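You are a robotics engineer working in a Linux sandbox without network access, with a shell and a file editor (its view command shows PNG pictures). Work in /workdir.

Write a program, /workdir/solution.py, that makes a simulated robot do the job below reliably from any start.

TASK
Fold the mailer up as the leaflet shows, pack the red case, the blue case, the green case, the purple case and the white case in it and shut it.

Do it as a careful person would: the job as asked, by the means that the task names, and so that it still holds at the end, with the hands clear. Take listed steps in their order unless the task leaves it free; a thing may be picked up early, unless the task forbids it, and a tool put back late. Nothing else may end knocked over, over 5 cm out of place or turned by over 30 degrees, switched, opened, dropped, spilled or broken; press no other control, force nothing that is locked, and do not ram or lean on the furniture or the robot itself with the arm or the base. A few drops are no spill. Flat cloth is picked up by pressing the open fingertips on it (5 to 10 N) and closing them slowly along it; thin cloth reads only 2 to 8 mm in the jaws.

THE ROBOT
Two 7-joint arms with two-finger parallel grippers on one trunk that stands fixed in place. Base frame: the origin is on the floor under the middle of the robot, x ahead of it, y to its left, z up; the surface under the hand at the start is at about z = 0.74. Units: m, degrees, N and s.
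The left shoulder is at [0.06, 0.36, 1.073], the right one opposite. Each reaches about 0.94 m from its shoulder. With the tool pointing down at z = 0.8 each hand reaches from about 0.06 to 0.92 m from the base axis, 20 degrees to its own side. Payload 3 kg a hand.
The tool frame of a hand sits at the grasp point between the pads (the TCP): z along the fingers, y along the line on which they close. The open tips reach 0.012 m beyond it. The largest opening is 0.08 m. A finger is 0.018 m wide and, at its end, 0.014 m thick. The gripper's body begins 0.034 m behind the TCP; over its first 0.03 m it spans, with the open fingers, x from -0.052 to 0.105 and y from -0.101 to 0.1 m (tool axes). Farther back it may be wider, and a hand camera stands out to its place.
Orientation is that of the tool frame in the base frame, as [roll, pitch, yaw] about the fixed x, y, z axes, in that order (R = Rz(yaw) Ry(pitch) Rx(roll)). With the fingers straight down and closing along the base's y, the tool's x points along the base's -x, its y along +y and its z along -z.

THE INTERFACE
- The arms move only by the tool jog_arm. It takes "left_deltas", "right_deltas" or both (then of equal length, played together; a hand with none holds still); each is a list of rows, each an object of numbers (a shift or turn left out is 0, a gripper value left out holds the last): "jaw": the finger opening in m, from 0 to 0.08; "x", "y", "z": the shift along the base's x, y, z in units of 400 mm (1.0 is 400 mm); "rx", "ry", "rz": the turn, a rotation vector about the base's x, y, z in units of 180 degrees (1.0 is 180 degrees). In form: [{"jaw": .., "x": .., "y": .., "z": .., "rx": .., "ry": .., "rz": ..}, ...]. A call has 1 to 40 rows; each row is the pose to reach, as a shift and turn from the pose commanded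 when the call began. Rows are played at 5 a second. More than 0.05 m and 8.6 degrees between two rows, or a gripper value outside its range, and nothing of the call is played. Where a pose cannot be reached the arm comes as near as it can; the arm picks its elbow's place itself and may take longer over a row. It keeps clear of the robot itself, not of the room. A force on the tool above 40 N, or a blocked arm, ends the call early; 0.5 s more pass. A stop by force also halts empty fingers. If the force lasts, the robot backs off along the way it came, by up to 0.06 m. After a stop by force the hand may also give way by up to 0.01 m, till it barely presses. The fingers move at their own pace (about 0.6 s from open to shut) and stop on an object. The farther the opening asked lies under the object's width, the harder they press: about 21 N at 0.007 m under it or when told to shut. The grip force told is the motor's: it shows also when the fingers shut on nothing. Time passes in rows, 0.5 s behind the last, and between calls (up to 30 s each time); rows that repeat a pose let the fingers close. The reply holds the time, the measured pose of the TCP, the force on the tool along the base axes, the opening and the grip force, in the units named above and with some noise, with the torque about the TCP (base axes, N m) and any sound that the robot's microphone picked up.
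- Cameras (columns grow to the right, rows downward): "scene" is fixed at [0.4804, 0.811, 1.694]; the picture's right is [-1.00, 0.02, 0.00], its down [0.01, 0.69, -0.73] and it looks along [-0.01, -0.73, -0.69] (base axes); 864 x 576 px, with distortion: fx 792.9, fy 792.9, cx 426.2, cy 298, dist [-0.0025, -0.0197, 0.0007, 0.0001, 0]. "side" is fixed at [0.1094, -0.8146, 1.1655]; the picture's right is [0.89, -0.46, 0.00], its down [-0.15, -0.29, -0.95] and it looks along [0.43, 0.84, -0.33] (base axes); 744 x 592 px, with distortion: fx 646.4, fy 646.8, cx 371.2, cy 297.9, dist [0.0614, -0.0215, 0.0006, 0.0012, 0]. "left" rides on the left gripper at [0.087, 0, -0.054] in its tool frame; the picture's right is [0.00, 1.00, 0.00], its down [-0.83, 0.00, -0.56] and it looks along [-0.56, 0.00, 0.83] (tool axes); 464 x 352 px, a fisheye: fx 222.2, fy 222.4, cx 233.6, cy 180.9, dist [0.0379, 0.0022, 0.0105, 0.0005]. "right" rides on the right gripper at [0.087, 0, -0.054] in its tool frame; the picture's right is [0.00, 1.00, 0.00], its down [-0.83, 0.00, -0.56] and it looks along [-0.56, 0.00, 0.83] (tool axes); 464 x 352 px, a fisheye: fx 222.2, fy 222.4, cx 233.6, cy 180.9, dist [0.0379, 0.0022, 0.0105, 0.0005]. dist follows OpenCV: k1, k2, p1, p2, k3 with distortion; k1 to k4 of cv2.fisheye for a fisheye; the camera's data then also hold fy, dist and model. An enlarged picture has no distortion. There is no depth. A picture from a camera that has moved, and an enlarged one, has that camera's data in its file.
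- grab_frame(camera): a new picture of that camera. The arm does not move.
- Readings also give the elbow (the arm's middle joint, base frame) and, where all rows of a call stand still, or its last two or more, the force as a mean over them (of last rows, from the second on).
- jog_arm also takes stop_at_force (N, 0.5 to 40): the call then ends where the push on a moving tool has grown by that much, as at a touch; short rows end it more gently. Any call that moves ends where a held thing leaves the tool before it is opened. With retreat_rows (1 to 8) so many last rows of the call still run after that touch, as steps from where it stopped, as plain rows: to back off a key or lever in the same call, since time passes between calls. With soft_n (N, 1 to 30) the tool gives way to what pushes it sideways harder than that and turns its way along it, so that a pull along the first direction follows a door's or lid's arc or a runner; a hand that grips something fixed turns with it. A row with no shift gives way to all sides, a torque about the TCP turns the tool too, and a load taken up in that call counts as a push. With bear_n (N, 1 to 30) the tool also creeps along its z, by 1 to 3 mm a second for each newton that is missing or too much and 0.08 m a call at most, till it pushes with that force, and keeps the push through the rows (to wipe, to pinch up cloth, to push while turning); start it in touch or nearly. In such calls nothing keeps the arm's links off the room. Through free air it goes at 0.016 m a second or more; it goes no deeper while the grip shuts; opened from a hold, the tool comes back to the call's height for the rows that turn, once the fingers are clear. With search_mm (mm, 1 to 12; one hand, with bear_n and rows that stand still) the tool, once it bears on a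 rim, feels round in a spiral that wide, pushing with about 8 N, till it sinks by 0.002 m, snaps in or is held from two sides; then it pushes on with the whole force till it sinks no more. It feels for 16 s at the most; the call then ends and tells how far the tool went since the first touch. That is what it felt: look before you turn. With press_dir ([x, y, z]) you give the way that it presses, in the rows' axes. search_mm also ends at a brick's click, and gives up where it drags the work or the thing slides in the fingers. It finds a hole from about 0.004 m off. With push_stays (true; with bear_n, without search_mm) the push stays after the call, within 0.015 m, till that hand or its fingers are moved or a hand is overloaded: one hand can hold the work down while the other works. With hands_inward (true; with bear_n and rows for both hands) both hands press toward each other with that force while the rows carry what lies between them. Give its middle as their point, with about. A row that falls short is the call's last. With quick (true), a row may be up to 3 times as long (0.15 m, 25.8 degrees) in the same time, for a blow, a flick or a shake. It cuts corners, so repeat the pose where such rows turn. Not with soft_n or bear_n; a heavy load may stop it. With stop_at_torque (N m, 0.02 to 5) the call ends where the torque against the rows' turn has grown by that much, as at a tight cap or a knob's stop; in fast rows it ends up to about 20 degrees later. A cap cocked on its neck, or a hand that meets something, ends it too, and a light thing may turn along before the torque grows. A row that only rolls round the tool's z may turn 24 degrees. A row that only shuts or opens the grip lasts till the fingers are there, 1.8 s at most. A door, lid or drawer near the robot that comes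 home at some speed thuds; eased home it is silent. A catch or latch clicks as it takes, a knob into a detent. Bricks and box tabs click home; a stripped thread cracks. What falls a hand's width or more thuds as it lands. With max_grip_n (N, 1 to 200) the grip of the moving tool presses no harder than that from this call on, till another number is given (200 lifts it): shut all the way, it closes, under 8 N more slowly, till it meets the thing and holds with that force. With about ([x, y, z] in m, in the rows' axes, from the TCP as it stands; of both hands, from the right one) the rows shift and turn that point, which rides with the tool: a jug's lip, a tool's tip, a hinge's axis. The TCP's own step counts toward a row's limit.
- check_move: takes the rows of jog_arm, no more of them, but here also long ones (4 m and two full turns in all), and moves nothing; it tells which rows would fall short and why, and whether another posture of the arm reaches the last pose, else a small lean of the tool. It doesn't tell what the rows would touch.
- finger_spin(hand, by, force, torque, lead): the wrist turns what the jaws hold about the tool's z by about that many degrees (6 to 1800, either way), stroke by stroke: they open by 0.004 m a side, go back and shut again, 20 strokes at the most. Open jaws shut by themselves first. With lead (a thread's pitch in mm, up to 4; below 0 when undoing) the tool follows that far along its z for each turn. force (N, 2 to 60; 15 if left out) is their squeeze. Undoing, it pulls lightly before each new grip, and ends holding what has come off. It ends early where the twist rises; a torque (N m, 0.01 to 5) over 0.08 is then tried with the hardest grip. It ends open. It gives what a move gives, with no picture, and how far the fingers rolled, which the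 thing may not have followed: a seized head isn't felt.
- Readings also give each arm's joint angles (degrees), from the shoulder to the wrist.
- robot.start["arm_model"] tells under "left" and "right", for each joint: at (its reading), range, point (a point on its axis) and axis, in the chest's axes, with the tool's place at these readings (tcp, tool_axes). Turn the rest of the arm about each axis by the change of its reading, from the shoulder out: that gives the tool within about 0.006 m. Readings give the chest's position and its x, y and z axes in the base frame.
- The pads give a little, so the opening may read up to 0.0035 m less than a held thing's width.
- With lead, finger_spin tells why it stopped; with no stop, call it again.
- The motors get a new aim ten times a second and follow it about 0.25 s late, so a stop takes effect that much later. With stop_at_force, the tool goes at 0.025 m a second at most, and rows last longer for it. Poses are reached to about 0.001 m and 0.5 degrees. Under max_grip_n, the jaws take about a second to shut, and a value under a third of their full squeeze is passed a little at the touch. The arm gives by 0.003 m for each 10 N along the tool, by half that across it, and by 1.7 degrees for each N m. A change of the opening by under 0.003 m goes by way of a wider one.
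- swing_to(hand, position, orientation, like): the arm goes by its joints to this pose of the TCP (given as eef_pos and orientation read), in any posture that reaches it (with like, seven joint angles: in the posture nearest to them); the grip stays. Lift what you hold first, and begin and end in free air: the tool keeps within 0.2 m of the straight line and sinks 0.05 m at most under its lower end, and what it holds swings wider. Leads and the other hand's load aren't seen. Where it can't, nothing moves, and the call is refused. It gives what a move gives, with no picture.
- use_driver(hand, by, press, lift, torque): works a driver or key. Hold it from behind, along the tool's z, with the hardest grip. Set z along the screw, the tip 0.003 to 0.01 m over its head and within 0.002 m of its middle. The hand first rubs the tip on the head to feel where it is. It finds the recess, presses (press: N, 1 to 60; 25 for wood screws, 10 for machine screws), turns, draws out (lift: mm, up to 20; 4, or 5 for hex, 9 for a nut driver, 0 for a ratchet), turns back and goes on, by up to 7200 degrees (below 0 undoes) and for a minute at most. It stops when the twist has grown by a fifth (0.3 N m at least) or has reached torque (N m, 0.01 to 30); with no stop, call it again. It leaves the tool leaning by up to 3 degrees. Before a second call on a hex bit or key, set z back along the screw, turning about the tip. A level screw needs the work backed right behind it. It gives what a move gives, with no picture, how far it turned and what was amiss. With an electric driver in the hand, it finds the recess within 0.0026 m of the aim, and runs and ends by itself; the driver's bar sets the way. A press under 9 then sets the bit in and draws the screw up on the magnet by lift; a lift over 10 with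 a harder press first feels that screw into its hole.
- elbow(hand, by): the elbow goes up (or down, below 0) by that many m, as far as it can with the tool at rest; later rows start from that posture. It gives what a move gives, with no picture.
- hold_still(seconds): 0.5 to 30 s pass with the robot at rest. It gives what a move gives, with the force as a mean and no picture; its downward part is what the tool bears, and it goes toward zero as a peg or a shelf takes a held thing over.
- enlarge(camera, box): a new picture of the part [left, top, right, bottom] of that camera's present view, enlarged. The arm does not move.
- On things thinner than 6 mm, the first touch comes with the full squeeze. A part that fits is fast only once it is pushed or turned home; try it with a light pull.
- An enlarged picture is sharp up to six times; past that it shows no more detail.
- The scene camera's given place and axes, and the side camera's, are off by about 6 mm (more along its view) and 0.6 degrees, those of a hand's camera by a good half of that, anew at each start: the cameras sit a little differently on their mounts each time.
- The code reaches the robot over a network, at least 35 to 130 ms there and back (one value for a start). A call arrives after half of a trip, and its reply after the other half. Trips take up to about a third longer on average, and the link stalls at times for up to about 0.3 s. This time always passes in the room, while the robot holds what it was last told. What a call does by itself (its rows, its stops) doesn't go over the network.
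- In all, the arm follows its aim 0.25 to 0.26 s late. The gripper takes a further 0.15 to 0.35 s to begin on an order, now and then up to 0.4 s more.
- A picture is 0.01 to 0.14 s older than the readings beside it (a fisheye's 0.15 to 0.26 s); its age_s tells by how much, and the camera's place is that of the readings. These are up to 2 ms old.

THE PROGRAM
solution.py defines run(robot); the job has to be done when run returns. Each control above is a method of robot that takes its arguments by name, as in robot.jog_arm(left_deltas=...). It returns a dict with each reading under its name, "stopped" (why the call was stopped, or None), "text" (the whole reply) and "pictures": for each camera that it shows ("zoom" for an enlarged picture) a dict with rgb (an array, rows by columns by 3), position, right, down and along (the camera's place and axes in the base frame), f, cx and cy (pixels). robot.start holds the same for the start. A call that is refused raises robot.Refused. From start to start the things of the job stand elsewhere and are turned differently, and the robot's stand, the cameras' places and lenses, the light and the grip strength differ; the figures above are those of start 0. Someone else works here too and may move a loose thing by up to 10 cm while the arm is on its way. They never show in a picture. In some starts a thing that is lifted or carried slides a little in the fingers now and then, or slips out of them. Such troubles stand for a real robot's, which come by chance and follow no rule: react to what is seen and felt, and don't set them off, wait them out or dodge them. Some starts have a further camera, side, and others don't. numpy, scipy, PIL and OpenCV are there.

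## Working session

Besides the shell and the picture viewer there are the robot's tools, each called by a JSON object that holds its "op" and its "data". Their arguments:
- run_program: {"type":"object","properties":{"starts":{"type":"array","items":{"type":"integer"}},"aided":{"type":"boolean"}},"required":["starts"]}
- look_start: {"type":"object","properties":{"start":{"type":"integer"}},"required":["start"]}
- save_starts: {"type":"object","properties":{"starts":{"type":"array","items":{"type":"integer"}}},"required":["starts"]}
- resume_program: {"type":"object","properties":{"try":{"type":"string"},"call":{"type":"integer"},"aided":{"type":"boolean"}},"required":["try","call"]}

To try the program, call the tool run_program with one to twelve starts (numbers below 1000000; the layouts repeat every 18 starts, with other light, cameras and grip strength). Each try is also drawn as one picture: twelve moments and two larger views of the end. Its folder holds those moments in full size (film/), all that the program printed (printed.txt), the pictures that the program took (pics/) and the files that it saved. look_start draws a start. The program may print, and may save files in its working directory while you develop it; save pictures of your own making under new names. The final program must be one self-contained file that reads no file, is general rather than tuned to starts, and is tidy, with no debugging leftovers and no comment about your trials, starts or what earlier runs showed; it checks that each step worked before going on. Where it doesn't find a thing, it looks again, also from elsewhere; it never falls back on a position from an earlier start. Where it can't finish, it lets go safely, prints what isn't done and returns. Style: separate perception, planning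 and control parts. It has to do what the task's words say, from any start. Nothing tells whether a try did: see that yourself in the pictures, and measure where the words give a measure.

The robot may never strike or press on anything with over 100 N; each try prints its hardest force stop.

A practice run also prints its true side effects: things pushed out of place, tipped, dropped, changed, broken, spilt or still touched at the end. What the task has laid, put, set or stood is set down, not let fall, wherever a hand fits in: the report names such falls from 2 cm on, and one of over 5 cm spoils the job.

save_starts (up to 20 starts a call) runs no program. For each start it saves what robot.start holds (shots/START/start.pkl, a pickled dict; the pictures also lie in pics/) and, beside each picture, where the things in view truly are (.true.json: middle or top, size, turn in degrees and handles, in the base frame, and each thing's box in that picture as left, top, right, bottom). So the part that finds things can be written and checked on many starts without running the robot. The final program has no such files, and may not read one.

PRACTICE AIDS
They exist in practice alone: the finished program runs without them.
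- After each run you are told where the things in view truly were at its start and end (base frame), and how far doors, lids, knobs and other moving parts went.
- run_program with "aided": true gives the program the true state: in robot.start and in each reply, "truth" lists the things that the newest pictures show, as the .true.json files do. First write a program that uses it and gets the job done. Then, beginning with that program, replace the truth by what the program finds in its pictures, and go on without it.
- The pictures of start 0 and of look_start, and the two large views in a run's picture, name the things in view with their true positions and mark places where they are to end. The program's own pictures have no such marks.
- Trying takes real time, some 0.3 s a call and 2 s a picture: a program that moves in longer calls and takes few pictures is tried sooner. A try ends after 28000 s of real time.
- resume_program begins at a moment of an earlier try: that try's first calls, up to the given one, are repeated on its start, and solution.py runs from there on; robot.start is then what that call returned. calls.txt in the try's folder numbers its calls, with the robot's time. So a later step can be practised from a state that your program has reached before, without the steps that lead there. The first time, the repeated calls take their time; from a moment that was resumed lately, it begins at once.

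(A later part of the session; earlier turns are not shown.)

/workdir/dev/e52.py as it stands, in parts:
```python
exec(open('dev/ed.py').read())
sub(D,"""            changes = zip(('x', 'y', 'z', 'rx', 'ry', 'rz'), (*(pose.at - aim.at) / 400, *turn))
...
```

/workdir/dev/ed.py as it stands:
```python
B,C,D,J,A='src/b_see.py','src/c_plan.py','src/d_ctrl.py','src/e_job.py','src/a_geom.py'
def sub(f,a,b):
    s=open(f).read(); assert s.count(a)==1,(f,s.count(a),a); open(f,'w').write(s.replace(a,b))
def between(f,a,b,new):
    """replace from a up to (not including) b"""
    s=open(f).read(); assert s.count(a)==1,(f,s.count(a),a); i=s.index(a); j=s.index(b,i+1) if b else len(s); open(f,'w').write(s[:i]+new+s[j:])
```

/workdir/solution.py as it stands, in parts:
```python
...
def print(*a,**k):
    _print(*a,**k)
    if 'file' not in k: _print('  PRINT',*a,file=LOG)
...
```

```bash
cd /workdir; cat src/a_geom.py; sed -n 1,260p src/b_see.py
```

```text
"""Folds a card mailer, packs five cases in it and shuts it.

Units are mm, degrees and N. The table frame is the robot's base frame lifted to the table top. The mailer frame has its
origin under the middle of the mailer's floor, x along its length and y toward its lid.
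"""
import itertools
import re
from contextlib import suppress
from dataclasses import dataclass, field, replace
from functools import partial

import cv2
import numpy as np
from scipy import ndimage
from scipy.spatial.transform import Rotation

# ======================================================================================================================
# Geometry
# ======================================================================================================================

TABLE_Z = 740.0
UP = np.array([0.0, 0.0, 1.0])
AXES = {'x': (1, 0, 0), 'y': (0, 1, 0), 'z': (0, 0, 1)}


def vec(*values):
    return np.array(values, float)


def rot(axis, angle):
    """Rotation matrix about a named or given unit axis."""
    x, y, z = AXES[axis] if isinstance(axis, str) else axis
    cross = np.array([[0, -z, y], [z, 0, -x], [-y, x, 0]], float)
    angle = np.radians(angle)
    return np.eye(3) + np.sin(angle) * cross + (1 - np.cos(angle)) * cross @ cross


def heading(angle):
    """Unit vector in a plane."""
    return vec(np.cos(np.radians(angle)), np.sin(np.radians(angle)))


def bearing(v):
    return np.degrees(np.arctan2(v[1], v[0]))


def wrap(angle, period=360.0):
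    return (angle + period / 2) % period - period / 2


def rectangle(x0, x1, y0, y1):
    return np.array([(x0, y0), (x1, y0), (x1, y1), (x0, y1)], float)


def mirrored(half):
    """A polygon that is symmetric in x, from one of its halves."""
    return np.array(half + [(-x, y) for x, y in half[::-1]], float)


def placed(points, pose):
    """Points of a plane moved to the pose (x, y, yaw)."""
    return np.asarray(points, float) @ rot('z', pose[2])[:2, :2].T + pose[:2]


def overlap(first, second):
    """How deep two convex polygons reach into each other."""
    sides = np.concatenate([polygon - np.roll(polygon, 1, 0) for polygon in (first, second)])
    normals = sides[:, ::-1] * (1, -1) / np.linalg.norm(sides, axis=1, keepdims=True)
    first, second = first @ normals.T, second @ normals.T
    return max(0.0, np.minimum(first.max(0) - second.min(0), second.max(0) - first.min(0)).min())


def at_height(points, z):
    points = np.asarray(points, float)
    return np.concatenate([points, np.full(points.shape[:-1] + (1,), float(z))], -1)


# ======================================================================================================================
# What is known of the things
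# ======================================================================================================================

CARD = 2.8              # thickness of the card
WALL_HEIGHT = 39.0
CASE_WIDTH, CASE_HEIGHT = 37.0, 26.0
HALF_CASE = vec(CASE_WIDTH, CASE_WIDTH, CASE_HEIGHT) / 2
CASES = ('red', 'blue', 'green', 'purple', 'white')
WORKSPACE = vec(620, 0), vec(300, 420)      # middle and half size of the part of the table that the hands reach


@dataclass
class Panel:
    """A stiff piece of the blank, drawn flat. It folds up about its hinge; `out` points from the hinge into the panel."""
    parent: str
    hinge: tuple
    out: tuple
    outline: np.ndarray

    def rim(self, spacing=5.0):
        """Points along the outline, and the outline's direction at each."""
        points, directions = [], []
        for a, b in zip(self.outline, np.roll(self.outline, -1, 0)):
            length = np.linalg.norm(b - a)
            count = max(1, round(length / spacing))
            points += [a + (b - a) * (k + 0.5) / count for k in range(count)]
            directions += [(b - a) / length] * count
        return np.array(points), np.array(directions)


def blank_panels():
    panels = {
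        'floor': Panel('', (0, 0), (0, 1), rectangle(-96.5, 96.5, -56.5, 56.5)),
        'front wall': Panel('floor', (0, -56.5), (0, -1), rectangle(-98.5, 98.5, -93.3, -56.5)),
        'wall top': Panel('front wall', (0, -93.3), (0, -1), rectangle(-94.5, 94.5, -100.5, -93.3)),
        'inner wall': Panel('wall top', (0, -100.5), (0, -1),
                            mirrored([(94.5, -100.5), (92, -135.5), (70, -135.5), (70, -138.5), (36, -138.5), (36, -135.5)])),
        'back wall': Panel('floor', (0, 56.5), (0, 1), rectangle(-96.5, 96.5, 56.5, 94)),
        'lid': Panel('back wall', (0, 94), (0, 1), rectangle(-93.5, 93.5, 94, 197.3)),
        'flap': Panel('lid', (0, 197.3), (0, 1), mirrored([(88, 197.3), (76.5, 225.3)])),
    }
    front_ear = [(100, -53.5), (132.4, -53.5), (132.4, -81), (122.5, -100.7), (100, -100.7)]
    back_ear = [(100, 53.5), (132, 53.5), (132, 78), (122.5, 97.4), (100, 97.4)]
    wing = [(93.5, 100), (102.5, 104), (109, 111), (116, 121), (122, 132), (122, 179), (93.5, 190)]
    for s in (1, -1):
        flip = vec(s, 1)
        side = f'side{s:+}'
        panels[side] = Panel('floor', (96.5 * s, 0), (s, 0), rectangle(96.5, 134, -53.5, 53.5) * flip)
        panels[f'front ear{s:+}'] = Panel(side, (0, -53.5), (0, -1), front_ear * flip)
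        panels[f'back ear{s:+}'] = Panel(side, (0, 53.5), (0, 1), back_ear * flip)
        panels[f'wing{s:+}'] = Panel('lid', (91.8 * s, 0), (s, 0), wing * flip)
    return panels


PANELS = blank_panels()


@dataclass
class Mailer:
    """Where the mailer lies (x, y, yaw) and how far its panels are folded."""
    pose: np.ndarray
    folds: dict = field(default_factory=dict)

    def moved(self, pose=None, folds=None):
        return Mailer(self.pose if pose is None else np.array(pose, float), {**self.folds, **(folds or {})})

    def local(self, place):
        """A place on the table in the mailer frame."""
        return (place[..., :2] - self.pose[:2]) @ rot('z', self.pose[2])[:2, :2]

    def holds(self, place):
        return (abs(self.local(place)) < (96.5, 56.5)).all(-1)

    def hides(self, points, eye):
        """Which points lie behind a standing wall, seen from the eye."""
        wall_top = WALL_HEIGHT if self.folds.get('front wall', 0) > 80 else 0
        over = points + (eye - points) * np.clip((wall_top - points[..., 2:]) / (eye[2] - points[..., 2:]), 0, 1)
        return self.holds(points) != self.holds(over)

    def frames(self):
        """For each panel, the turn and shift that take its flat drawing into the table frame."""
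        frames = {'': (rot('z', self.pose[2]), vec(self.pose[0], self.pose[1], 0))}
        for name, panel in PANELS.items():
            turn, shift = frames[panel.parent]
            if self.folds.get(name):
                fold = rot((panel.out[1], -panel.out[0], 0), self.folds[name])
                pivot = vec(*panel.hinge, CARD / 2)
                turn, shift = turn @ fold, shift + turn @ (pivot - fold @ pivot)
            frames[name] = turn, shift
        return frames

    def faces(self):
        """For each panel, the corners of its lower and upper face in the table frame."""
        frames = self.frames()
        return {name: [at_height(panel.outline, z) @ frames[name][0].T + frames[name][1] for z in (0, CARD)]
                for name, panel in PANELS.items()}


# ======================================================================================================================
# Perception
# ======================================================================================================================

def sample(image, pixels, border=0.0):
    """Values of an image at the given (column, row) places."""
    pixels = np.asarray(pixels, np.float32)
    grid = pixels.reshape(-1, pixels.shape[-2], 2)
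    values = cv2.remap(image, grid, None, cv2.INTER_LINEAR, borderMode=cv2.BORDER_CONSTANT, borderValue=(border,) * 3)
    return values.reshape(pixels.shape[:-1] + image.shape[2:])


class View:
    """One picture of a hand camera, with the camera's place in the table frame."""

    def __init__(self, hand, picture, opening, mount, grey=None):
        self.hand, self.picture, self.mount = hand, picture, mount
        self.place = np.array(picture['position']) * 1000 - TABLE_Z * UP
        self.axes = np.array([picture[key] for key in ('right', 'down', 'along')]).T
        self.rgb = picture['rgb'].astype(np.float32)
        self.clear = self._clear_of_hand(opening)
        self.balance(self._commonest_grey() if grey is None else grey)

    def balance(self, grey):
        """Takes the camera's colour cast out; `grey` is the table's colour."""
        self.grey = grey
        self.colour = self.rgb / grey.astype(np.float32)
        red, green, blue = np.moveaxis(self.colour, -1, 0)
        self.light = (red + green + blue) / 3
        self.brown = (red - blue) / (self.light + 20)
        self.shade = np.log(cv2.GaussianBlur(self.light, (0, 0), 0.7) + 10)
        self.card = (self.brown > 0.2) & (green > blue) & (green > 0.6 * red) & (red > green)

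    def _commonest_grey(self):
        rgb = cv2.blur(self.rgb, (3, 3))[self.clear]
        tint = np.log(rgb[:, [0, 2]] + 1) - np.log(rgb[:, [1]] + 1)
        pale = (rgb.min(1) > 60) & (rgb.max(1) < 250) & (abs(tint[:, 0] - tint[:, 1]) < 0.25) & (abs(tint).max(1) < 0.2)
        red, blue = np.exp(np.median(tint[pale], 0)) if pale.any() else (1, 1)
        return vec(red, 1, blue)

    def _pixels(self, local):
        """Fisheye projection of points in the camera's axes."""
        picture = self.picture
        radius = np.hypot(local[..., 0], local[..., 1]) + 1e-9
        angle = np.arctan2(radius, local[..., 2])
        scale = angle * np.polyval([*picture['dist'][::-1], 1], np.minimum(angle, 1.5) ** 2) / radius
        return local[..., :2] * scale[..., None] * (picture['f'], picture['fy']) + (picture['cx'], picture['cy'])

    def project(self, points, mount=None):
        """Pixels of points in the table frame. The mount is the camera's shift and turn from its given place."""
        mount = self.mount if mount is None else mount
        turn = Rotation.from_rotvec(mount[3:], degrees=True).as_matrix()
        return self._pixels(((points - self.place) @ self.axes - mount[:3]) @ turn)

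    def _clear_of_hand(self, opening):
        """Pixels that show the room rather than the lens's rim, the fingers or the gripper's body."""
        rows, columns = np.indices(self.rgb.shape[:2])
        right, down = (columns - self.picture['cx']) / self.picture['f'], (rows - self.picture['cy']) / self.picture['f']
        clear = ((np.hypot(right, down) < 1.02) & (down < 0.66 - 0.24 * right ** 2)).astype(np.uint8)
        to_camera = np.array([(0, 1, 0), (-0.827, 0, -0.563), (-0.563, 0, 0.827)]).T
        share = np.linspace(0, 1, 12)[:, None, None, None]
        for s in (1, -1):
            for section in [(-2, 14), (17, 14), (-2, -10), (19, -10)], [(-2, -8), (20, -4), (0, -36), (42, -36)]:
                corners = np.array([(x, s * (opening / 2 + y), z) for x in (-12, 12) for y, z in section])
                points = (corners[:, None] * share + corners[None] * (1 - share)).reshape(-1, 3)
                pixels = self._pixels((points - (87, 0, -54)) @ to_camera)
                cv2.fillConvexPoly(clear, cv2.convexHull(pixels.astype(np.int32)), 0)
        return ndimage.binary_erosion(clear, iterations=3)

    def shows(self, pixels):
        return sample(self.clear.astype(np.float32), pixels) > 0.99

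    def silhouette(self, mailer, zoom=2):
        """Mask of the mailer as this camera would see it, `zoom` times finer than the picture."""
        mask = np.zeros(np.multiply(self.clear.shape, zoom), np.uint8)
        share = np.linspace(0, 1, 8, endpoint=False)[None, :, None]
        for lower, upper in mailer.faces().values():
            rings = [(face[:, None] * (1 - share) + np.roll(face, -1, 0)[:, None] * share).reshape(-1, 3) for face in (lower, upper)]
            lower, upper = np.round(((self.project(np.array(rings)) + 0.5) * zoom - 0.5) * 8).astype(np.int32)
            strips = np.stack([lower, np.roll(lower, -1, 0), np.roll(upper, -1, 0), upper], 1)
            for polygons in [lower], [upper], strips[::2], strips[1::2]:
                cv2.fillPoly(mask, list(polygons), 1, shift=3)
        return mask


class Grid:
    """A top view of a part of the table: rows go along x, columns along y."""

    def __init__(self, low, high, cell):
        self.low, self.cell = np.array(low, float), cell
        self.shape = tuple(np.ceil((np.array(high) - self.low) / cell).astype(int))
        self.points = np.moveaxis(np.mgrid[:self.shape[0], :self.shape[1]], 0, -1) * cell + self.low

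    def mask(self, polygons):
        mask = np.zeros(self.shape, np.uint8)
        for polygon in polygons:
            cv2.fillPoly(mask, [np.round((polygon[:, :2] - self.low)[:, ::-1] / self.cell * 8).astype(np.int32)], 1, shift=3)
        return mask.astype(bool)

    def value(self, image, points):
        return ndimage.map_coordinates(image, np.moveaxis((points - self.low) / self.cell, -1, 0), order=1, mode='nearest')


def search_mailer(views, guess, turns):
    """Rough search of the whole table for the card's shape, trying the guess turned by each of `turns`."""
    grid = Grid((150, -600), (1100, 600), 4.0)
    seen = []
    for view in views:
        pixels = view.project(at_height(grid.points, CARD))
        seen.append((view, pixels, (sample(view.card.astype(np.float32), pixels) - 0.5) * view.shows(pixels)))
    best = -np.inf, guess
    for turn in turns:
        option = guess.moved(guess.pose + (0, 0, turn))
        score = 0
        for view, pixels, evidence in seen:
            if option.folds:
                shape = sample(view.silhouette(option, 1), pixels).astype(np.float32)
            else:
                shape = grid.mask([faces[0] for faces in option.faces().values()]).astype(np.float32)
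            template = 2 * shape - cv2.dilate(shape, np.ones((13, 13)))
            score = score + np.fft.irfft2(np.fft.rfft2(evidence) * np.conj(np.fft.rfft2(template)), grid.shape)
        peak = np.unravel_index(np.argmax(score), grid.shape)
        if score[peak] > best[0]:
            shift = wrap(np.array(peak), np.array(grid.shape)) * grid.cell
            best = score[peak], option.moved(option.pose + (*shift, 0))
    return best[1]


class Rims:
    """Points along the edges of both faces of all panels."""

    def __init__(self):
        self.parts = {}
        for name, panel in PANELS.items():
            points, directions = panel.rim()
            self.parts[name] = np.concatenate([[at_height(points + step * directions, z) for step in (0, 1)] for z in (0, CARD)], 1)
        self.owner = np.concatenate([[name] * part.shape[1] for name, part in self.parts.items()])

    def of(self, mailer):
        """The points in the table frame, and as many again 1 mm farther along their edges."""
        frames = mailer.frames()
        return np.concatenate([part @ frames[name][0].T + frames[name][1] for name, part in self.parts.items()], 1)


RIMS = Rims()


def match_edges(view, mailer, reach):
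    """Pairs the points on the mailer's expected outline with the card's edge in the picture, up to `reach` pixels off.

    Returns the points' numbers, the outline's normals, the edge's pixels, and how many points should have shown."""
    pixels, ahead = view.project(RIMS.of(mailer))
    along = (ahead - pixels) / (np.linalg.norm(ahead - pixels, axis=1, keepdims=True) + 1e-9)
    normals = along[:, ::-1] * (1, -1)
    mask = view.silhouette(mailer)

    def covered(offsets):
        return sample(mask, (pixels[:, None] + normals[:, None] * np.array(offsets)[:, None] + 0.5) * 2 - 0.5) > 0

    normals[covered([1.0])[:, 0]] *= -1
    inner, outer = covered([-0.8, -2.5]), covered([0.9, 2, 3.5, 5])
    offsets = np.arange(-reach - 2, reach + 2.1, 0.5)
    lines = pixels[:, None] + normals[:, None] * offsets[:, None]
    usable = np.flatnonzero(inner.all(1) & ~outer.any(1) & view.shows(lines[:, abs(offsets) < 4]).all(1))
    if not len(usable):
        return usable, normals[usable], pixels[usable], 0
    lines, normals = lines[usable], normals[usable]
    brown = sum(sample(view.brown, lines + along[usable, None] * k) for k in (-1, 0, 1)) / 3
    drop = -ndimage.gaussian_filter1d(brown, 1.5, axis=1, order=1)
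    inside, outside = np.roll(brown, 4, 1), np.roll(brown, -4, 1)
    good = (inside > 0.2) & (inside < 0.95) & (abs(outside) < 0.2) & (abs(offsets) <= reach) & view.shows(lines)
    merit = np.where(good, drop * (1 - 0.5 * (offsets / reach) ** 2), 0)
    rows, peak = np.arange(len(usable)), np.clip(merit.argmax(1), 1, len(offsets) - 2)
    before, top, after = (drop[rows, peak + k] for k in (-1, 0, 1))
    fine = np.clip((after - before) / (2 * np.maximum(2 * top - before - after, 1e-6)), -1, 1)
    edges = lines[rows, peak] + normals * fine[:, None] * 0.5
    found = merit[rows, peak] > 0.015
    return usable[found], normals[found], edges[found], len(usable)


@dataclass
class Fit:
    mailer: Mailer
    mounts: dict
    matched: float          # share of the expected outline that was found in its place
    spread: np.ndarray      # standard deviations of x, y and yaw


def fit_mailer(views, guess, loose=None, calibrate=False, reaches=(12, 8, 5, 3, 3)):
    """Fits the mailer's outline to the pictures. `loose` tells for each uncertain fold how far off it may be.

    With `calibrate`, the cameras' mounts are fitted too."""
    loose = loose or {}
    hands = sorted({view.hand for view in views}) if calibrate else []
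    mounts = {view.hand: view.mount for view in views}
    prior = np.concatenate([guess.pose, [guess.folds.get(name, 0) for name in loose], np.zeros(6 * len(hands)), [-0.3]])
    leeway = np.concatenate([[30, 30, 15], list(loose.values()), *[[3.5, 3.5, 4, 0.35, 0.35, 0.35]] * len(hands), [0.1]])

    def unpack(x):
        fitted = x[3 + len(loose):-1].reshape(-1, 6)
        return guess.moved(x[:3], dict(zip(loose, x[3:]))), {**mounts, **dict(zip(hands, fitted))}

    def misfit(x, matches):
        mailer, mount = unpack(x)
        points = RIMS.of(mailer)[0]
        return np.concatenate([((view.project(points[index], mount[view.hand]) - edges) * normals).sum(1) + x[-1]
                               for view, (index, normals, edges, _) in zip(views, matches)])

    x = prior.copy()
    for reach in reaches:
        mailer, mount = unpack(x)
        for view in views:
            view.mount = mount[view.hand]
        matches = [match_edges(view, mailer, reach) for view in views]
        errors = misfit(x, matches)
        slopes = np.stack([(misfit(x + 0.01 * step, matches) - errors) / 0.01 for step in np.eye(len(x))], 1)
        step = np.zeros(len(x))
        for width in np.geomspace(reach, reach / 4, 5):
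            weights = 0.3 / (1 + ((errors + slopes @ step) / width) ** 2) ** 2
            normal = slopes.T * weights @ slopes + np.diag(leeway ** -2.0)
            step = -np.linalg.solve(normal, slopes.T * weights @ errors + (x - prior) / leeway ** 2)
        x = x + step
    expected = sum(match[3] for match in matches)
    errors = misfit(x, matches)
    return Fit(*unpack(x), (abs(errors) < 1.5).sum() / max(expected, 30), np.sqrt(np.diag(np.linalg.inv(normal))[:3]))


def likeness(view, mailer):
    """How well the mailer's outline covers the card in a picture, and its raised rims lie on edges."""
    points = RIMS.of(mailer)
    pixels, ahead = view.project(points[:, points[0, :, 2] > 8]) if points[0, :, 2].max() > 8 else view.project(points[:, :1])
    normals = (ahead - pixels)[:, ::-1] * (1, -1) / (np.linalg.norm(ahead - pixels, axis=1, keepdims=True) + 1e-9)
    across = sample(view.shade, pixels[:, None] + normals[:, None] * np.arange(-2, 3)[:, None])
    contrast = np.minimum(abs(across[:, 2:] - across[:, :-2]).max(1), 0.3)
    return ((view.card - 0.5) * view.clear * view.silhouette(mailer, 1)).sum() + 8 * (contrast - 0.13) @ view.shows(pixels)


OPEN_LIDS = [{'back wall': 50, 'lid': 38}, {'back wall': 26, 'lid': 2}]      # where a lid that is let go springs back to


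def best_fold(views, mailer, name):
    """The mailer with a fold, and those that go with it, as the pictures show them best; in doubt it stays as it is."""
    if name == 'front wall':
        options = [{name: wall, 'wall top': top, 'inner wall': inner} for wall in range(0, 91, 10)
                  for top, inner in ((0, 0), (25, 0), (50, 0), (70, 0), (57, 25), (55, 45), (48, 65), (82, 97))]
    elif name == 'lid':
        options = [{'back wall': wall, name: lid} for wall in range(10, 91, 10) for lid in range(0, 91, 10)]
    elif name in ('wall top', 'inner wall') or name == 'back wall' and mailer.folds.get('lid'):
        options = []
    else:
        options = [{name: angle} for angle in range(-44 if 'ear' in name else 0, 121, 4)]

    def score(folds):
        change = sum(abs(angle - mailer.folds.get(name, 0)) for name, angle in folds.items())
        return sum(likeness(view, mailer.moved(folds=folds)) for view in views) - 0.5 * change

    return mailer.moved(folds=max([{}, *options], key=score))
```

```bash
cd /workdir; python3 - <<'EOF'
exec(open('dev/ed.py').read())
sub(B,"""for wall in range(0, 91, 10)
                  for top, inner in""","""for wall in range(0, 91, 10)
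                   for top, inner in""")
EOF
./mk final; cp solution.py dev/final_v3.py; rm -rf dev/src_v3; cp -r src dev/src_v3
wc -l solution.py; awk 'length>140' solution.py | wc -l; grep -nE 'truth|open\(|pickle|imwrite|TODO|debug|start [0-9]|trial' solution.py; grep -n 'print(' solution.py; python3 -m pyflakes solution.py 2>&1 | head
python3 - <<'EOF'
import ast,re
s=open('/workdir/solution.py').read(); t=ast.parse(s)
names=[n.name for n in ast.walk(t) if isinstance(n,(ast.FunctionDef,ast.ClassDef))]+[x.id for n in t.body if isinstance(n,ast.Assign) for g in n.targets for x in ast.walk(g) if isinstance(x,ast.Name)]
print('unused:',[n for n in names if len(re.findall(r'\b'+n+r'\b',s))<2])
EOF
ls runs | sed 's/.*start//' | sort -n | uniq | tr '\n' ' '
```

```text
2167 solution.py
0
1889:                print(f'Looking again: {hitch}')
2041:                print(f'Looking again: {hitch}')
2136:                print(f'Looking again: {hitch}')
2165:            print(f'Stopped, since {trouble}. Not done: ' + '; '.join(name for name, _ in stages[number:]) + '.')
2167:    print('The mailer is folded, packed and shut.')
python3.13: No module named pyflakes
unused: ['run']
0 2 3 4 5 7 10 13 15 19 20 23 24 26 27 28 29 30 32 33 34 35 36 37 38 39 40 41 43 49 54 55 56 57 58 59 60 61 62 63 64 65 66 67 68 69 70 71 90 92 100 101 102 103 104 105 106 107 108 109 110 111 112 113 114 115 116 117 
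```

{"op": "run_program", "data": {"starts": [118,119,120,121,122,123,124,125,126,127,128,129]}}

```text
start 118: the program ran to its end; ended at 843 s after 380 calls; force stops 0; side effects: none; picture: runs/109_start118/film.png
truly, at the start (base frame, m): mailer middle [0.6, -0.054, 0.741], turned -79.0 degrees; red case middle [0.487, 0.157, 0.753], turned 23.0 degrees; mailer inside top [0.601, -0.053, 0.743], turned -79.0 degrees; blue case middle [0.717, 0.18, 0.753], turned 103.0 degrees; green case middle [0.788, 0.208, 0.753], turned -72.0 degrees; purple case middle [0.496, -0.229, 0.753], turned -119.0 degrees; white case middle [0.822, -0.175, 0.753], turned -138.0 degrees; mailer right front ear middle [0.548, -0.181, 0.741], turned to 0.0 degrees (shut 90.0, open 0.0); mailer right side middle [0.622, -0.167, 0.741], turned to 0.0 degrees (shut 90.0, open 0.0); mailer front wall middle [0.526, -0.068, 0.741], turned to -0.0 degrees (shut 90.0, open 0.0); mailer wall top middle [0.504, -0.073, 0.741], turned to -0.0 degrees (shut 90.0, open 0.0); mailer inner wall middle [0.483, -0.077, 0.741], turned to -0.0 degrees (shut 90.0, open 0.0); mailer right back ear middle [0.695, -0.152, 0.741], turned to 0.0 degrees (shut 90.0, open 0.0); mailer left side middle [0.577, 0.059, 0.741], turned to 0.0 degrees (shut 90.0, open 0.0); claw ring pattern middle [0.611, 0.437, 0.766], turned -99.0 degrees; mailer left back ear middle [0.65, 0.073, 0.741], turned to 0.0 degrees (shut 90.0, open 0.0)
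truly, at the end (base frame, m): mailer middle [0.505, -0.018, 0.741], turned -89.0 degrees; red case middle [0.485, 0.027, 0.756], turned 2.0 degrees; mailer inside top [0.506, -0.018, 0.743], turned -89.0 degrees; blue case middle [0.531, 0.029, 0.756], turned 92.0 degrees; green case middle [0.533, -0.064, 0.756], turned 2.0 degrees; purple case middle [0.486, -0.065, 0.756], turned -89.0 degrees; white case middle [0.508, -0.017, 0.756], turned -88.0 degrees; wooden cloth tray middle [0.614, -0.37, 0.76], turned -90.0 degrees; claw ring pattern middle [0.611, 0.437, 0.766], turned -99.0 degrees; mailer right lid wing middle [0.512, -0.109, 0.765], turned to 93.1 degrees (shut 90.0, open 0.0); mailer right side middle [0.507, -0.114, 0.76], turned to 91.9 degrees (shut 90.0, open 0.0); claw ring pattern middle [0.611, 0.479, 0.766], turned -87.0 degrees; mailer right front ear middle [0.453, -0.092, 0.759], turned to 89.5 degrees (shut 90.0, open 0.0); mailer right back ear middle [0.56, -0.091, 0.759], turned to 89.3 degrees (shut 90.0, open 0.0); mailer left lid wing middle [0.508, 0.074, 0.765], turned to 93.2 degrees (shut 90.0, open 0.0); mailer left side middle [0.502, 0.078, 0.76], turned to 91.9 degrees (shut 90.0, open 0.0)
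truly, parts that move: mailer right front ear turns from 90 (shut) to 0 (open) degrees: 0 at the start, -63.7 to 153.5 on the way, 89.5 at the end; mailer right side turns from 90 (shut) to 0 (open) degrees: 0 at the start, 0 to 155.7 on the way, 91.9 at the end; mailer front wall turns from 90 (shut) to 0 (open) degrees: -0 at the start, -0 to 91.7 on the way, 89.3 at the end; mailer wall top turns from 90 (shut) to 0 (open) degrees: -0 at the start, -0.5 to 99.2 on the way, 78.8 at the end; mailer inner wall turns from 90 (shut) to 0 (open) degrees: -0 at the start, -0.6 to 109.1 on the way, 99.9 at the end; mailer right back ear turns from 90 (shut) to 0 (open) degrees: 0 at the start, -63.7 to 163 on the way, 89.3 at the end; mailer left side turns from 90 (shut) to 0 (open) degrees: 0 at the start, 0 to 156.9 on the way, 91.9 at the end; mailer left back ear turns from 90 (shut) to 0 (open) degrees: 0 at the start, -67.4 to 164.1 on the way, 89.3 at the end
The mailer is folded, packed and shut.

start 119: the program ran to its end; ended at 875 s after 384 calls; force stops 0; side effects: none; picture: runs/109_start119/film.png
truly, at the start (base frame, m): mailer middle [0.522, 0.076, 0.741], turned -81.0 degrees; red case middle [0.466, 0.261, 0.753], turned 110.0 degrees; mailer inside top [0.524, 0.076, 0.743], turned -81.0 degrees; blue case middle [0.571, 0.262, 0.753], turned -72.0 degrees; green case middle [0.798, 0.266, 0.753], turned 68.0 degrees; purple case middle [0.413, -0.193, 0.753], turned -111.0 degrees; white case middle [0.66, -0.173, 0.753], turned 122.0 degrees; claw ring pattern middle [0.561, 0.487, 0.766], turned -99.0 degrees; casting flask middle [0.734, 0.48, 0.816], turned 90.0 degrees; claw ring pattern middle [0.561, 0.529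, 0.766], turned -87.0 degrees; mailer left back ear middle [0.577, 0.202, 0.741], turned to 0.0 degrees (shut 90.0, open 0.0); mailer left side middle [0.503, 0.19, 0.741], turned to 0.0 degrees (shut 90.0, open 0.0); mailer right back ear middle [0.614, -0.025, 0.741], turned to 0.0 degrees (shut 90.0, open 0.0); mailer leaflet middle [0.884, -0.024, 0.873], turned -92.0 degrees; mailer left lid wing middle [0.651, 0.204, 0.741], turned to 0.0 degrees (shut 90.0, open 0.0); mailer right lid wing middle [0.685, -0.004, 0.741], turned to 0.0 degrees (shut 90.0, open 0.0)
truly, at the end (base frame, m): mailer middle [0.453, 0.05, 0.741], turned -92.0 degrees; red case middle [0.482, 0.096, 0.756], turned 178.0 degrees; mailer inside top [0.454, 0.05, 0.743], turned -92.0 degrees; blue case middle [0.437, 0.096, 0.756], turned -1.0 degrees; green case middle [0.48, 0.003, 0.756], turned 178.0 degrees; purple case middle [0.434, 0.004, 0.756], turned 178.0 degrees; white case middle [0.459, 0.05, 0.756], turned -91.0 degrees; wooden cloth tray middle [0.564, -0.32, 0.76], turned -90.0 degrees; mailer left lid wing middle [0.46, 0.141, 0.764], turned to 92.6 degrees (shut 90.0, open 0.0); mailer left side middle [0.455, 0.146, 0.76], turned to 90.4 degrees (shut 90.0, open 0.0); mailer left back ear middle [0.508, 0.124, 0.76], turned to 89.2 degrees (shut 90.0, open 0.0); claw ring pattern middle [0.561, 0.487, 0.766], turned -99.0 degrees; mailer left front ear middle [0.401, 0.125, 0.76], turned to 89.5 degrees (shut 90.0, open 0.0); claw ring pattern middle [0.561, 0.529, 0.766], turned -87.0 degrees; mailer lid middle [0.46, 0.05, 0.778], turned to 94.9 degrees (shut 90.0, open 0.0); casting flask middle [0.734, 0.48, 0.816], turned 90.0 degrees
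truly, parts that move: mailer left back ear turns from 90 (shut) to 0 (open) degrees: 0 at the start, -67.5 to 158.3 on the way, 89.2 at the end; mailer left side turns from 90 (shut) to 0 (open) degrees: 0 at the start, 0 to 156.9 on the way, 90.4 at the end; mailer right back ear turns from 90 (shut) to 0 (open) degrees: 0 at the start, -58.3 to 151.1 on the way, 89.3 at the end; mailer left lid wing turns from 90 (shut) to 0 (open) degrees: 0 at the start, -0.1 to 157.5 on the way, 92.6 at the end; mailer right lid wing turns from 90 (shut) to 0 (open) degrees: 0 at the start, 0 to 155.5 on the way, 91.7 at the end; mailer back wall turns from 90 (shut) to 0 (open) degrees: -0 at the start, -5.4 to 90.8 on the way, 86 at the end; mailer lid turns from 90 (shut) to 0 (open) degrees: -0 at the start, -1.3 to 94.9 on the way, 94.9 at the end; mailer right side turns from 90 (shut) to 0 (open) degrees: 0 at the start, -0.1 to 154 on the way, 91.4 at the end
Looking again: the finger slipped over the edge of the card
Looking again: the finger slipped over the edge of the card
Looking again: the finger slipped over the edge of the card
The mailer is folded, packed and shut.

start 120: the program ran to its end; ended at 756 s after 337 calls; force stops 0; side effects: none; picture: runs/109_start120/film.png
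truly, at the start (base frame, m): mailer middle [0.58, 0.129, 0.741], turned -82.0 degrees; red case middle [0.713, 0.365, 0.753], turned -81.0 degrees; mailer inside top [0.582, 0.129, 0.743], turned -82.0 degrees; blue case middle [0.8, 0.303, 0.753], turned 93.0 degrees; green case middle [0.501, 0.311, 0.753], turned -180.0 degrees; purple case middle [0.652, -0.107, 0.753], turned -115.0 degrees; white case middle [0.755, -0.065, 0.753], turned 52.0 degrees; mailer right front ear middle [0.521, 0.004, 0.741], turned to 0.0 degrees (shut 90.0, open 0.0); mailer left front ear middle [0.489, 0.232, 0.741], turned to 0.0 degrees (shut 90.0, open 0.0); mailer right side middle [0.597, 0.015, 0.741], turned to 0.0 degrees (shut 90.0, open 0.0); mailer left side middle [0.564, 0.243, 0.741], turned to 0.0 degrees (shut 90.0, open 0.0); mailer inner wall middle [0.463, 0.112, 0.741], turned to 0.0 degrees (shut 90.0, open 0.0); mailer wall top middle [0.484, 0.115, 0.741], turned to -0.0 degrees (shut 90.0, open 0.0); mailer front wall middle [0.506, 0.118, 0.741], turned to -0.0 degrees (shut 90.0, open 0.0); mailer right back ear middle [0.67, 0.026, 0.741], turned to 0.0 degrees (shut 90.0, open 0.0); mailer left back ear middle [0.638, 0.253, 0.741], turned to 0.0 degrees (shut 90.0, open 0.0)
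truly, at the end (base frame, m): mailer middle [0.495, 0.103, 0.741], turned -90.0 degrees; red case middle [0.522, 0.149, 0.756], turned -90.0 degrees; mailer inside top [0.497, 0.103, 0.743], turned -90.0 degrees; blue case middle [0.477, 0.15, 0.756], turned 90.0 degrees; green case middle [0.521, 0.055, 0.756], turned -90.0 degrees; purple case middle [0.476, 0.057, 0.756], turned -90.0 degrees; white case middle [0.5, 0.104, 0.756], turned -179.0 degrees; mailer left lid wing middle [0.501, 0.194, 0.763], turned to 93.3 degrees (shut 90.0, open 0.0); mailer left side middle [0.495, 0.199, 0.76], turned to 90.4 degrees (shut 90.0, open 0.0); mailer left back ear middle [0.549, 0.178, 0.76], turned to 89.2 degrees (shut 90.0, open 0.0); mailer left front ear middle [0.442, 0.177, 0.76], turned to 89.5 degrees (shut 90.0, open 0.0); wooden cloth tray middle [0.614, -0.27, 0.76], turned -90.0 degrees; mailer lid middle [0.503, 0.103, 0.777], turned to 95.7 degrees (shut 90.0, open 0.0); mailer wall top middle [0.442, 0.103, 0.779], turned to 80.1 degrees (shut 90.0, open 0.0); mailer lid flap middle [0.45, 0.103, 0.761], turned to 83.4 degrees (shut 90.0, open 0.0); mailer inner wall middle [0.445, 0.103, 0.762], turned to 98.6 degrees (shut 90.0, open 0.0)
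truly, parts that move: mailer right front ear turns from 90 (shut) to 0 (open) degrees: 0 at the start, -64.4 to 148.5 on the way, 89.5 at the end; mailer left front ear turns from 90 (shut) to 0 (open) degrees: 0 at the start, -69.2 to 146.7 on the way, 89.5 at the end; mailer right side turns from 90 (shut) to 0 (open) degrees: 0 at the start, -0.1 to 155.9 on the way, 90.3 at the end; mailer left side turns from 90 (shut) to 0 (open) degrees: 0 at the start, 0 to 157.4 on the way, 90.4 at the end; mailer inner wall turns from 90 (shut) to 0 (open) degrees: 0 at the start, -0.1 to 108.7 on the way, 98.6 at the end; mailer wall top turns from 90 (shut) to 0 (open) degrees: -0 at the start, -0.4 to 98.7 on the way, 80.1 at the end; mailer front wall turns from 90 (shut) to 0 (open) degrees: -0 at the start, -0 to 91.4 on the way, 89.3 at the end; mailer right back ear turns from 90 (shut) to 0 (open) degrees: 0 at the start, -64.3 to 156.2 on the way, 89.2 at the end
The mailer is folded, packed and shut.

start 121: the program ran to its end; ended at 828 s after 363 calls; force stops 0; side effects: none; picture: runs/109_start121/film.png
truly, at the start (base frame, m): mailer middle [0.659, -0.095, 0.741], turned -107.0 degrees; red case middle [0.594, 0.107, 0.753], turned -44.0 degrees; mailer inside top [0.661, -0.096, 0.743], turned -107.0 degrees; blue case middle [0.77, 0.106, 0.753], turned -120.0 degrees; green case middle [0.7, 0.117, 0.753], turned -161.0 degrees; purple case middle [0.859, -0.291, 0.753], turned -78.0 degrees; white case middle [0.731, -0.323, 0.753], turned -137.0 degrees; mailer left front ear middle [0.62, 0.037, 0.741], turned to 0.0 degrees (shut 90.0, open 0.0); mailer inner wall middle [0.546, -0.06, 0.741], turned to -0.0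 degrees (shut 90.0, open 0.0); mailer wall top middle [0.566, -0.066, 0.741], turned to -0.0 degrees (shut 90.0, open 0.0); mailer left side middle [0.693, 0.015, 0.741], turned to 0.0 degrees (shut 90.0, open 0.0); mailer front wall middle [0.587, -0.073, 0.741], turned to -0.0 degrees (shut 90.0, open 0.0); claw ring pattern middle [0.711, 0.337, 0.766], turned -99.0 degrees; mailer left back ear middle [0.764, -0.008, 0.741], turned to 0.0 degrees (shut 90.0, open 0.0); claw ring pattern middle [0.711, 0.379, 0.766], turned -87.0 degrees; mailer right front ear middle [0.552, -0.182, 0.741], turned to 0.0 degrees (shut 90.0, open 0.0)
truly, at the end (base frame, m): mailer middle [0.587, -0.101, 0.741], turned -91.0 degrees; red case middle [0.568, -0.053, 0.756], turned -90.0 degrees; mailer inside top [0.589, -0.101, 0.743], turned -91.0 degrees; blue case middle [0.617, -0.054, 0.756], turned -91.0 degrees; green case middle [0.614, -0.146, 0.756], turned -90.0 degrees; purple case middle [0.567, -0.144, 0.756], turned 179.0 degrees; white case middle [0.592, -0.097, 0.756], turned 0.0 degrees; mailer right front ear middle [0.533, -0.173, 0.759], turned to 89.5 degrees (shut 90.0, open 0.0); mailer right side middle [0.586, -0.197, 0.76], turned to 91.5 degrees (shut 90.0, open 0.0); mailer right lid wing middle [0.592, -0.192, 0.763], turned to 93.2 degrees (shut 90.0, open 0.0); mailer wall top middle [0.534, -0.1, 0.779], turned to 80.0 degrees (shut 90.0, open 0.0); mailer right back ear middle [0.64, -0.176, 0.759], turned to 89.3 degrees (shut 90.0, open 0.0); claw ring pattern middle [0.711, 0.337, 0.766], turned -99.0 degrees; mailer lid middle [0.595, -0.101, 0.777], turned to 95.7 degrees (shut 90.0, open 0.0); mailer inner wall middle [0.538, -0.1,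 0.762], turned to 98.7 degrees (shut 90.0, open 0.0); mailer front wall middle [0.531, -0.1, 0.76], turned to 89.3 degrees (shut 90.0, open 0.0)
truly, parts that move: mailer left front ear turns from 90 (shut) to 0 (open) degrees: 0 at the start, -61.5 to 148.3 on the way, 89.5 at the end; mailer inner wall turns from 90 (shut) to 0 (open) degrees: -0 at the start, -0.1 to 108.4 on the way, 98.7 at the end; mailer wall top turns from 90 (shut) to 0 (open) degrees: -0 at the start, -0.3 to 98.9 on the way, 80 at the end; mailer left side turns from 90 (shut) to 0 (open) degrees: 0 at the start, 0 to 155 on the way, 91.2 at the end; mailer front wall turns from 90 (shut) to 0 (open) degrees: -0 at the start, -0 to 91.7 on the way, 89.3 at the end; mailer left back ear turns from 90 (shut) to 0 (open) degrees: 0 at the start, -61.5 to 158.4 on the way, 89.3 at the end; mailer right front ear turns from 90 (shut) to 0 (open) degrees: 0 at the start, -57.8 to 152 on the way, 89.5 at the end; mailer right side turns from 90 (shut) to 0 (open) degrees: 0 at the start, 0 to 153.9 on the way, 91.5 at the end
The mailer is folded, packed and shut.

start 122: the program ran to its end; ended at 860 s after 371 calls; force stops 0; side effects: none; picture: runs/109_start122/film.png
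truly, at the start (base frame, m): mailer middle [0.522, -0.089, 0.741], turned -92.0 degrees; red case middle [0.618, 0.11, 0.753], turned -34.0 degrees; mailer inside top [0.523, -0.089, 0.743], turned -92.0 degrees; blue case middle [0.728, 0.083, 0.753], turned -55.0 degrees; green case middle [0.456, 0.107, 0.753], turned -135.0 degrees; purple case middle [0.665, -0.279, 0.753], turned 9.0 degrees; white case middle [0.505, -0.34, 0.753], turned 123.0 degrees; mailer right back ear middle [0.592, -0.206, 0.741], turned to 0.0 degrees (shut 90.0, open 0.0); mailer right side middle [0.518, -0.204, 0.741], turned to 0.0 degrees (shut 90.0, open 0.0); mailer right lid wing middle [0.666, -0.199, 0.741], turned to 0.0 degrees (shut 90.0, open 0.0); mailer right front ear middle [0.442, -0.201, 0.741], turned to 0.0 degrees (shut 90.0, open 0.0); mailer back wall middle [0.597, -0.092, 0.741], turned to -0.0 degrees (shut 90.0, open 0.0); wooden cloth tray middle [0.564, -0.47, 0.76], turned -90.0 degrees; mailer lid middle [0.667, -0.094, 0.741], turned to -0.0 degrees (shut 90.0, open 0.0); mailer front wall middle [0.446, -0.086, 0.741], turned to -0.0 degrees (shut 90.0, open 0.0); mailer wall top middle [0.424, -0.086, 0.741], turned to -0.0 degrees (shut 90.0, open 0.0)
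truly, at the end (base frame, m): mailer middle [0.446, -0.1, 0.741], turned -91.0 degrees; red case middle [0.475, -0.055, 0.756], turned 0.0 degrees; mailer inside top [0.448, -0.1, 0.743], turned -91.0 degrees; blue case middle [0.431, -0.055, 0.756], turned -91.0 degrees; green case middle [0.474, -0.147, 0.756], turned 179.0 degrees; purple case middle [0.428, -0.146, 0.756], turned -91.0 degrees; white case middle [0.45, -0.099, 0.756], turned -91.0 degrees; claw ring pattern middle [0.561, 0.337, 0.766], turned -99.0 degrees; claw ring pattern middle [0.561, 0.379, 0.766], turned -87.0 degrees; mailer right lid wing middle [0.451, -0.191, 0.764], turned to 93.5 degrees (shut 90.0, open 0.0); claw ring pattern middle [0.561, 0.421, 0.766], turned -95.0 degrees; mailer right side middle [0.446, -0.196, 0.76], turned to 91.8 degrees (shut 90.0, open 0.0); mailer right back ear middle [0.499, -0.175, 0.759], turned to 89.3 degrees (shut 90.0, open 0.0); drilled block middle [0.584, 0.4, 0.747], turned -90.0 degrees; claw ring pattern middle [0.561, 0.463, 0.766], turned -83.0 degrees; casting flask middle [0.734, 0.33, 0.816], turned 90.0 degrees
truly, parts that move: mailer right back ear turns from 90 (shut) to 0 (open) degrees: 0 at the start, -73.2 to 153.7 on the way, 89.3 at the end; mailer right side turns from 90 (shut) to 0 (open) degrees: 0 at the start, 0 to 158.7 on the way, 91.8 at the end; mailer right lid wing turns from 90 (shut) to 0 (open) degrees: 0 at the start, 0 to 158.6 on the way, 93.5 at the end; mailer right front ear turns from 90 (shut) to 0 (open) degrees: 0 at the start, -73.3 to 152.9 on the way, 89.5 at the end; mailer back wall turns from 90 (shut) to 0 (open) degrees: -0 at the start, -4.6 to 90.8 on the way, 86 at the end; mailer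 lid turns from 90 (shut) to 0 (open) degrees: -0 at the start, -0.8 to 95.2 on the way, 95.1 at the end; mailer front wall turns from 90 (shut) to 0 (open) degrees: -0 at the start, -0 to 91.7 on the way, 89.3 at the end; mailer wall top turns from 90 (shut) to 0 (open) degrees: -0 at the start, -0.3 to 99.3 on the way, 78.6 at the end
Looking again: the finger slipped over the edge of the card
Looking again: something was in the way of the fingers
The mailer is folded, packed and shut.

start 123: the program ran to its end; ended at 901 s after 393 calls; force stops 0; side effects: none; picture: runs/109_start123/film.png
truly, at the start (base frame, m): mailer middle [0.48, 0.108, 0.741], turned -108.0 degrees; red case middle [0.689, 0.217, 0.753], turned -117.0 degrees; mailer inside top [0.481, 0.108, 0.743], turned -108.0 degrees; blue case middle [0.541, 0.282, 0.753], turned -23.0 degrees; green case middle [0.722, 0.283, 0.753], turned 107.0 degrees; purple case middle [0.738, -0.173, 0.753], turned -35.0 degrees; white case middle [0.658, -0.157, 0.753], turned 106.0 degrees; wooden cloth tray middle [0.564, -0.32, 0.76], turned -90.0 degrees; claw ring pattern middle [0.561, 0.487, 0.766], turned -99.0 degrees; claw ring pattern middle [0.561, 0.529, 0.766], turned -87.0 degrees; casting flask middle [0.734, 0.48, 0.816], turned 90.0 degrees; mailer left front ear middle [0.442, 0.241, 0.741], turned to 0.0 degrees (shut 90.0, open 0.0); mailer left side middle [0.515, 0.218, 0.741], turned to 0.0 degrees (shut 90.0, open 0.0); claw ring pattern middle [0.561, 0.571, 0.766], turned -95.0 degrees; mailer right lid wing middle [0.589, -0.037, 0.741], turned to 0.0 degrees (shut 90.0, open 0.0); drilled block middle [0.584, 0.55, 0.747], turned -90.0 degrees
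truly, at the end (base frame, m): mailer middle [0.443, 0.061, 0.741], turned -89.0 degrees; red case middle [0.468, 0.108, 0.756], turned 1.0 degrees; mailer inside top [0.444, 0.061, 0.743], turned -89.0 degrees; blue case middle [0.422, 0.107, 0.756], turned 91.0 degrees; green case middle [0.469, 0.014, 0.756], turned 180.0 degrees; purple case middle [0.424, 0.014, 0.756], turned -90.0 degrees; white case middle [0.449, 0.062, 0.756], turned -179.0 degrees; wooden cloth tray middle [0.564, -0.32, 0.76], turned -90.0 degrees; mailer left lid wing middle [0.447, 0.152, 0.765], turned to 94.0 degrees (shut 90.0, open 0.0); mailer left side middle [0.442, 0.157, 0.76], turned to 91.9 degrees (shut 90.0, open 0.0); mailer left back ear middle [0.494, 0.136, 0.759], turned to 92.6 degrees (shut 90.0, open 0.0); claw ring pattern middle [0.561, 0.487, 0.766], turned -99.0 degrees; mailer left front ear middle [0.388, 0.133, 0.759], turned to 89.5 degrees (shut 90.0, open 0.0); claw ring pattern middle [0.561, 0.529, 0.766], turned -87.0 degrees; mailer lid middle [0.45, 0.061, 0.778], turned to 94.4 degrees (shut 90.0, open 0.0); mailer back wall middle [0.5, 0.061, 0.76], turned to 86.2 degrees (shut 90.0, open 0.0)
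truly, parts that move: mailer left front ear turns from 90 (shut) to 0 (open) degrees: 0 at the start, -65.9 to 153.4 on the way, 89.5 at the end; mailer left side turns from 90 (shut) to 0 (open) degrees: 0 at the start, 0 to 156.4 on the way, 91.9 at the end; mailer right lid wing turns from 90 (shut) to 0 (open) degrees: 0 at the start, 0 to 158.9 on the way, 94.8 at the end; mailer left back ear turns from 90 (shut) to 0 (open) degrees: 0 at the start, -65.9 to 167.2 on the way, 92.6 at the end; mailer back wall turns from 90 (shut) to 0 (open) degrees: -0 at the start, -0.3 to 91.2 on the way, 86.2 at the end; mailer left lid wing turns from 90 (shut) to 0 (open) degrees: 0 at the start, 0 to 157.7 on the way, 94 at the end; mailer lid turns from 90 (shut) to 0 (open) degrees: -0 at the start, -1 to 94.4 on the way, 94.4 at the end; mailer right back ear turns from 90 (shut) to 0 (open) degrees: 0 at the start, -69.8 to 167.4 on the way, 92.8 at the end
The mailer is folded, packed and shut.

start 124: the program ran to its end; ended at 822 s after 360 calls; force stops 0; side effects: none; picture: runs/109_start124/film.png
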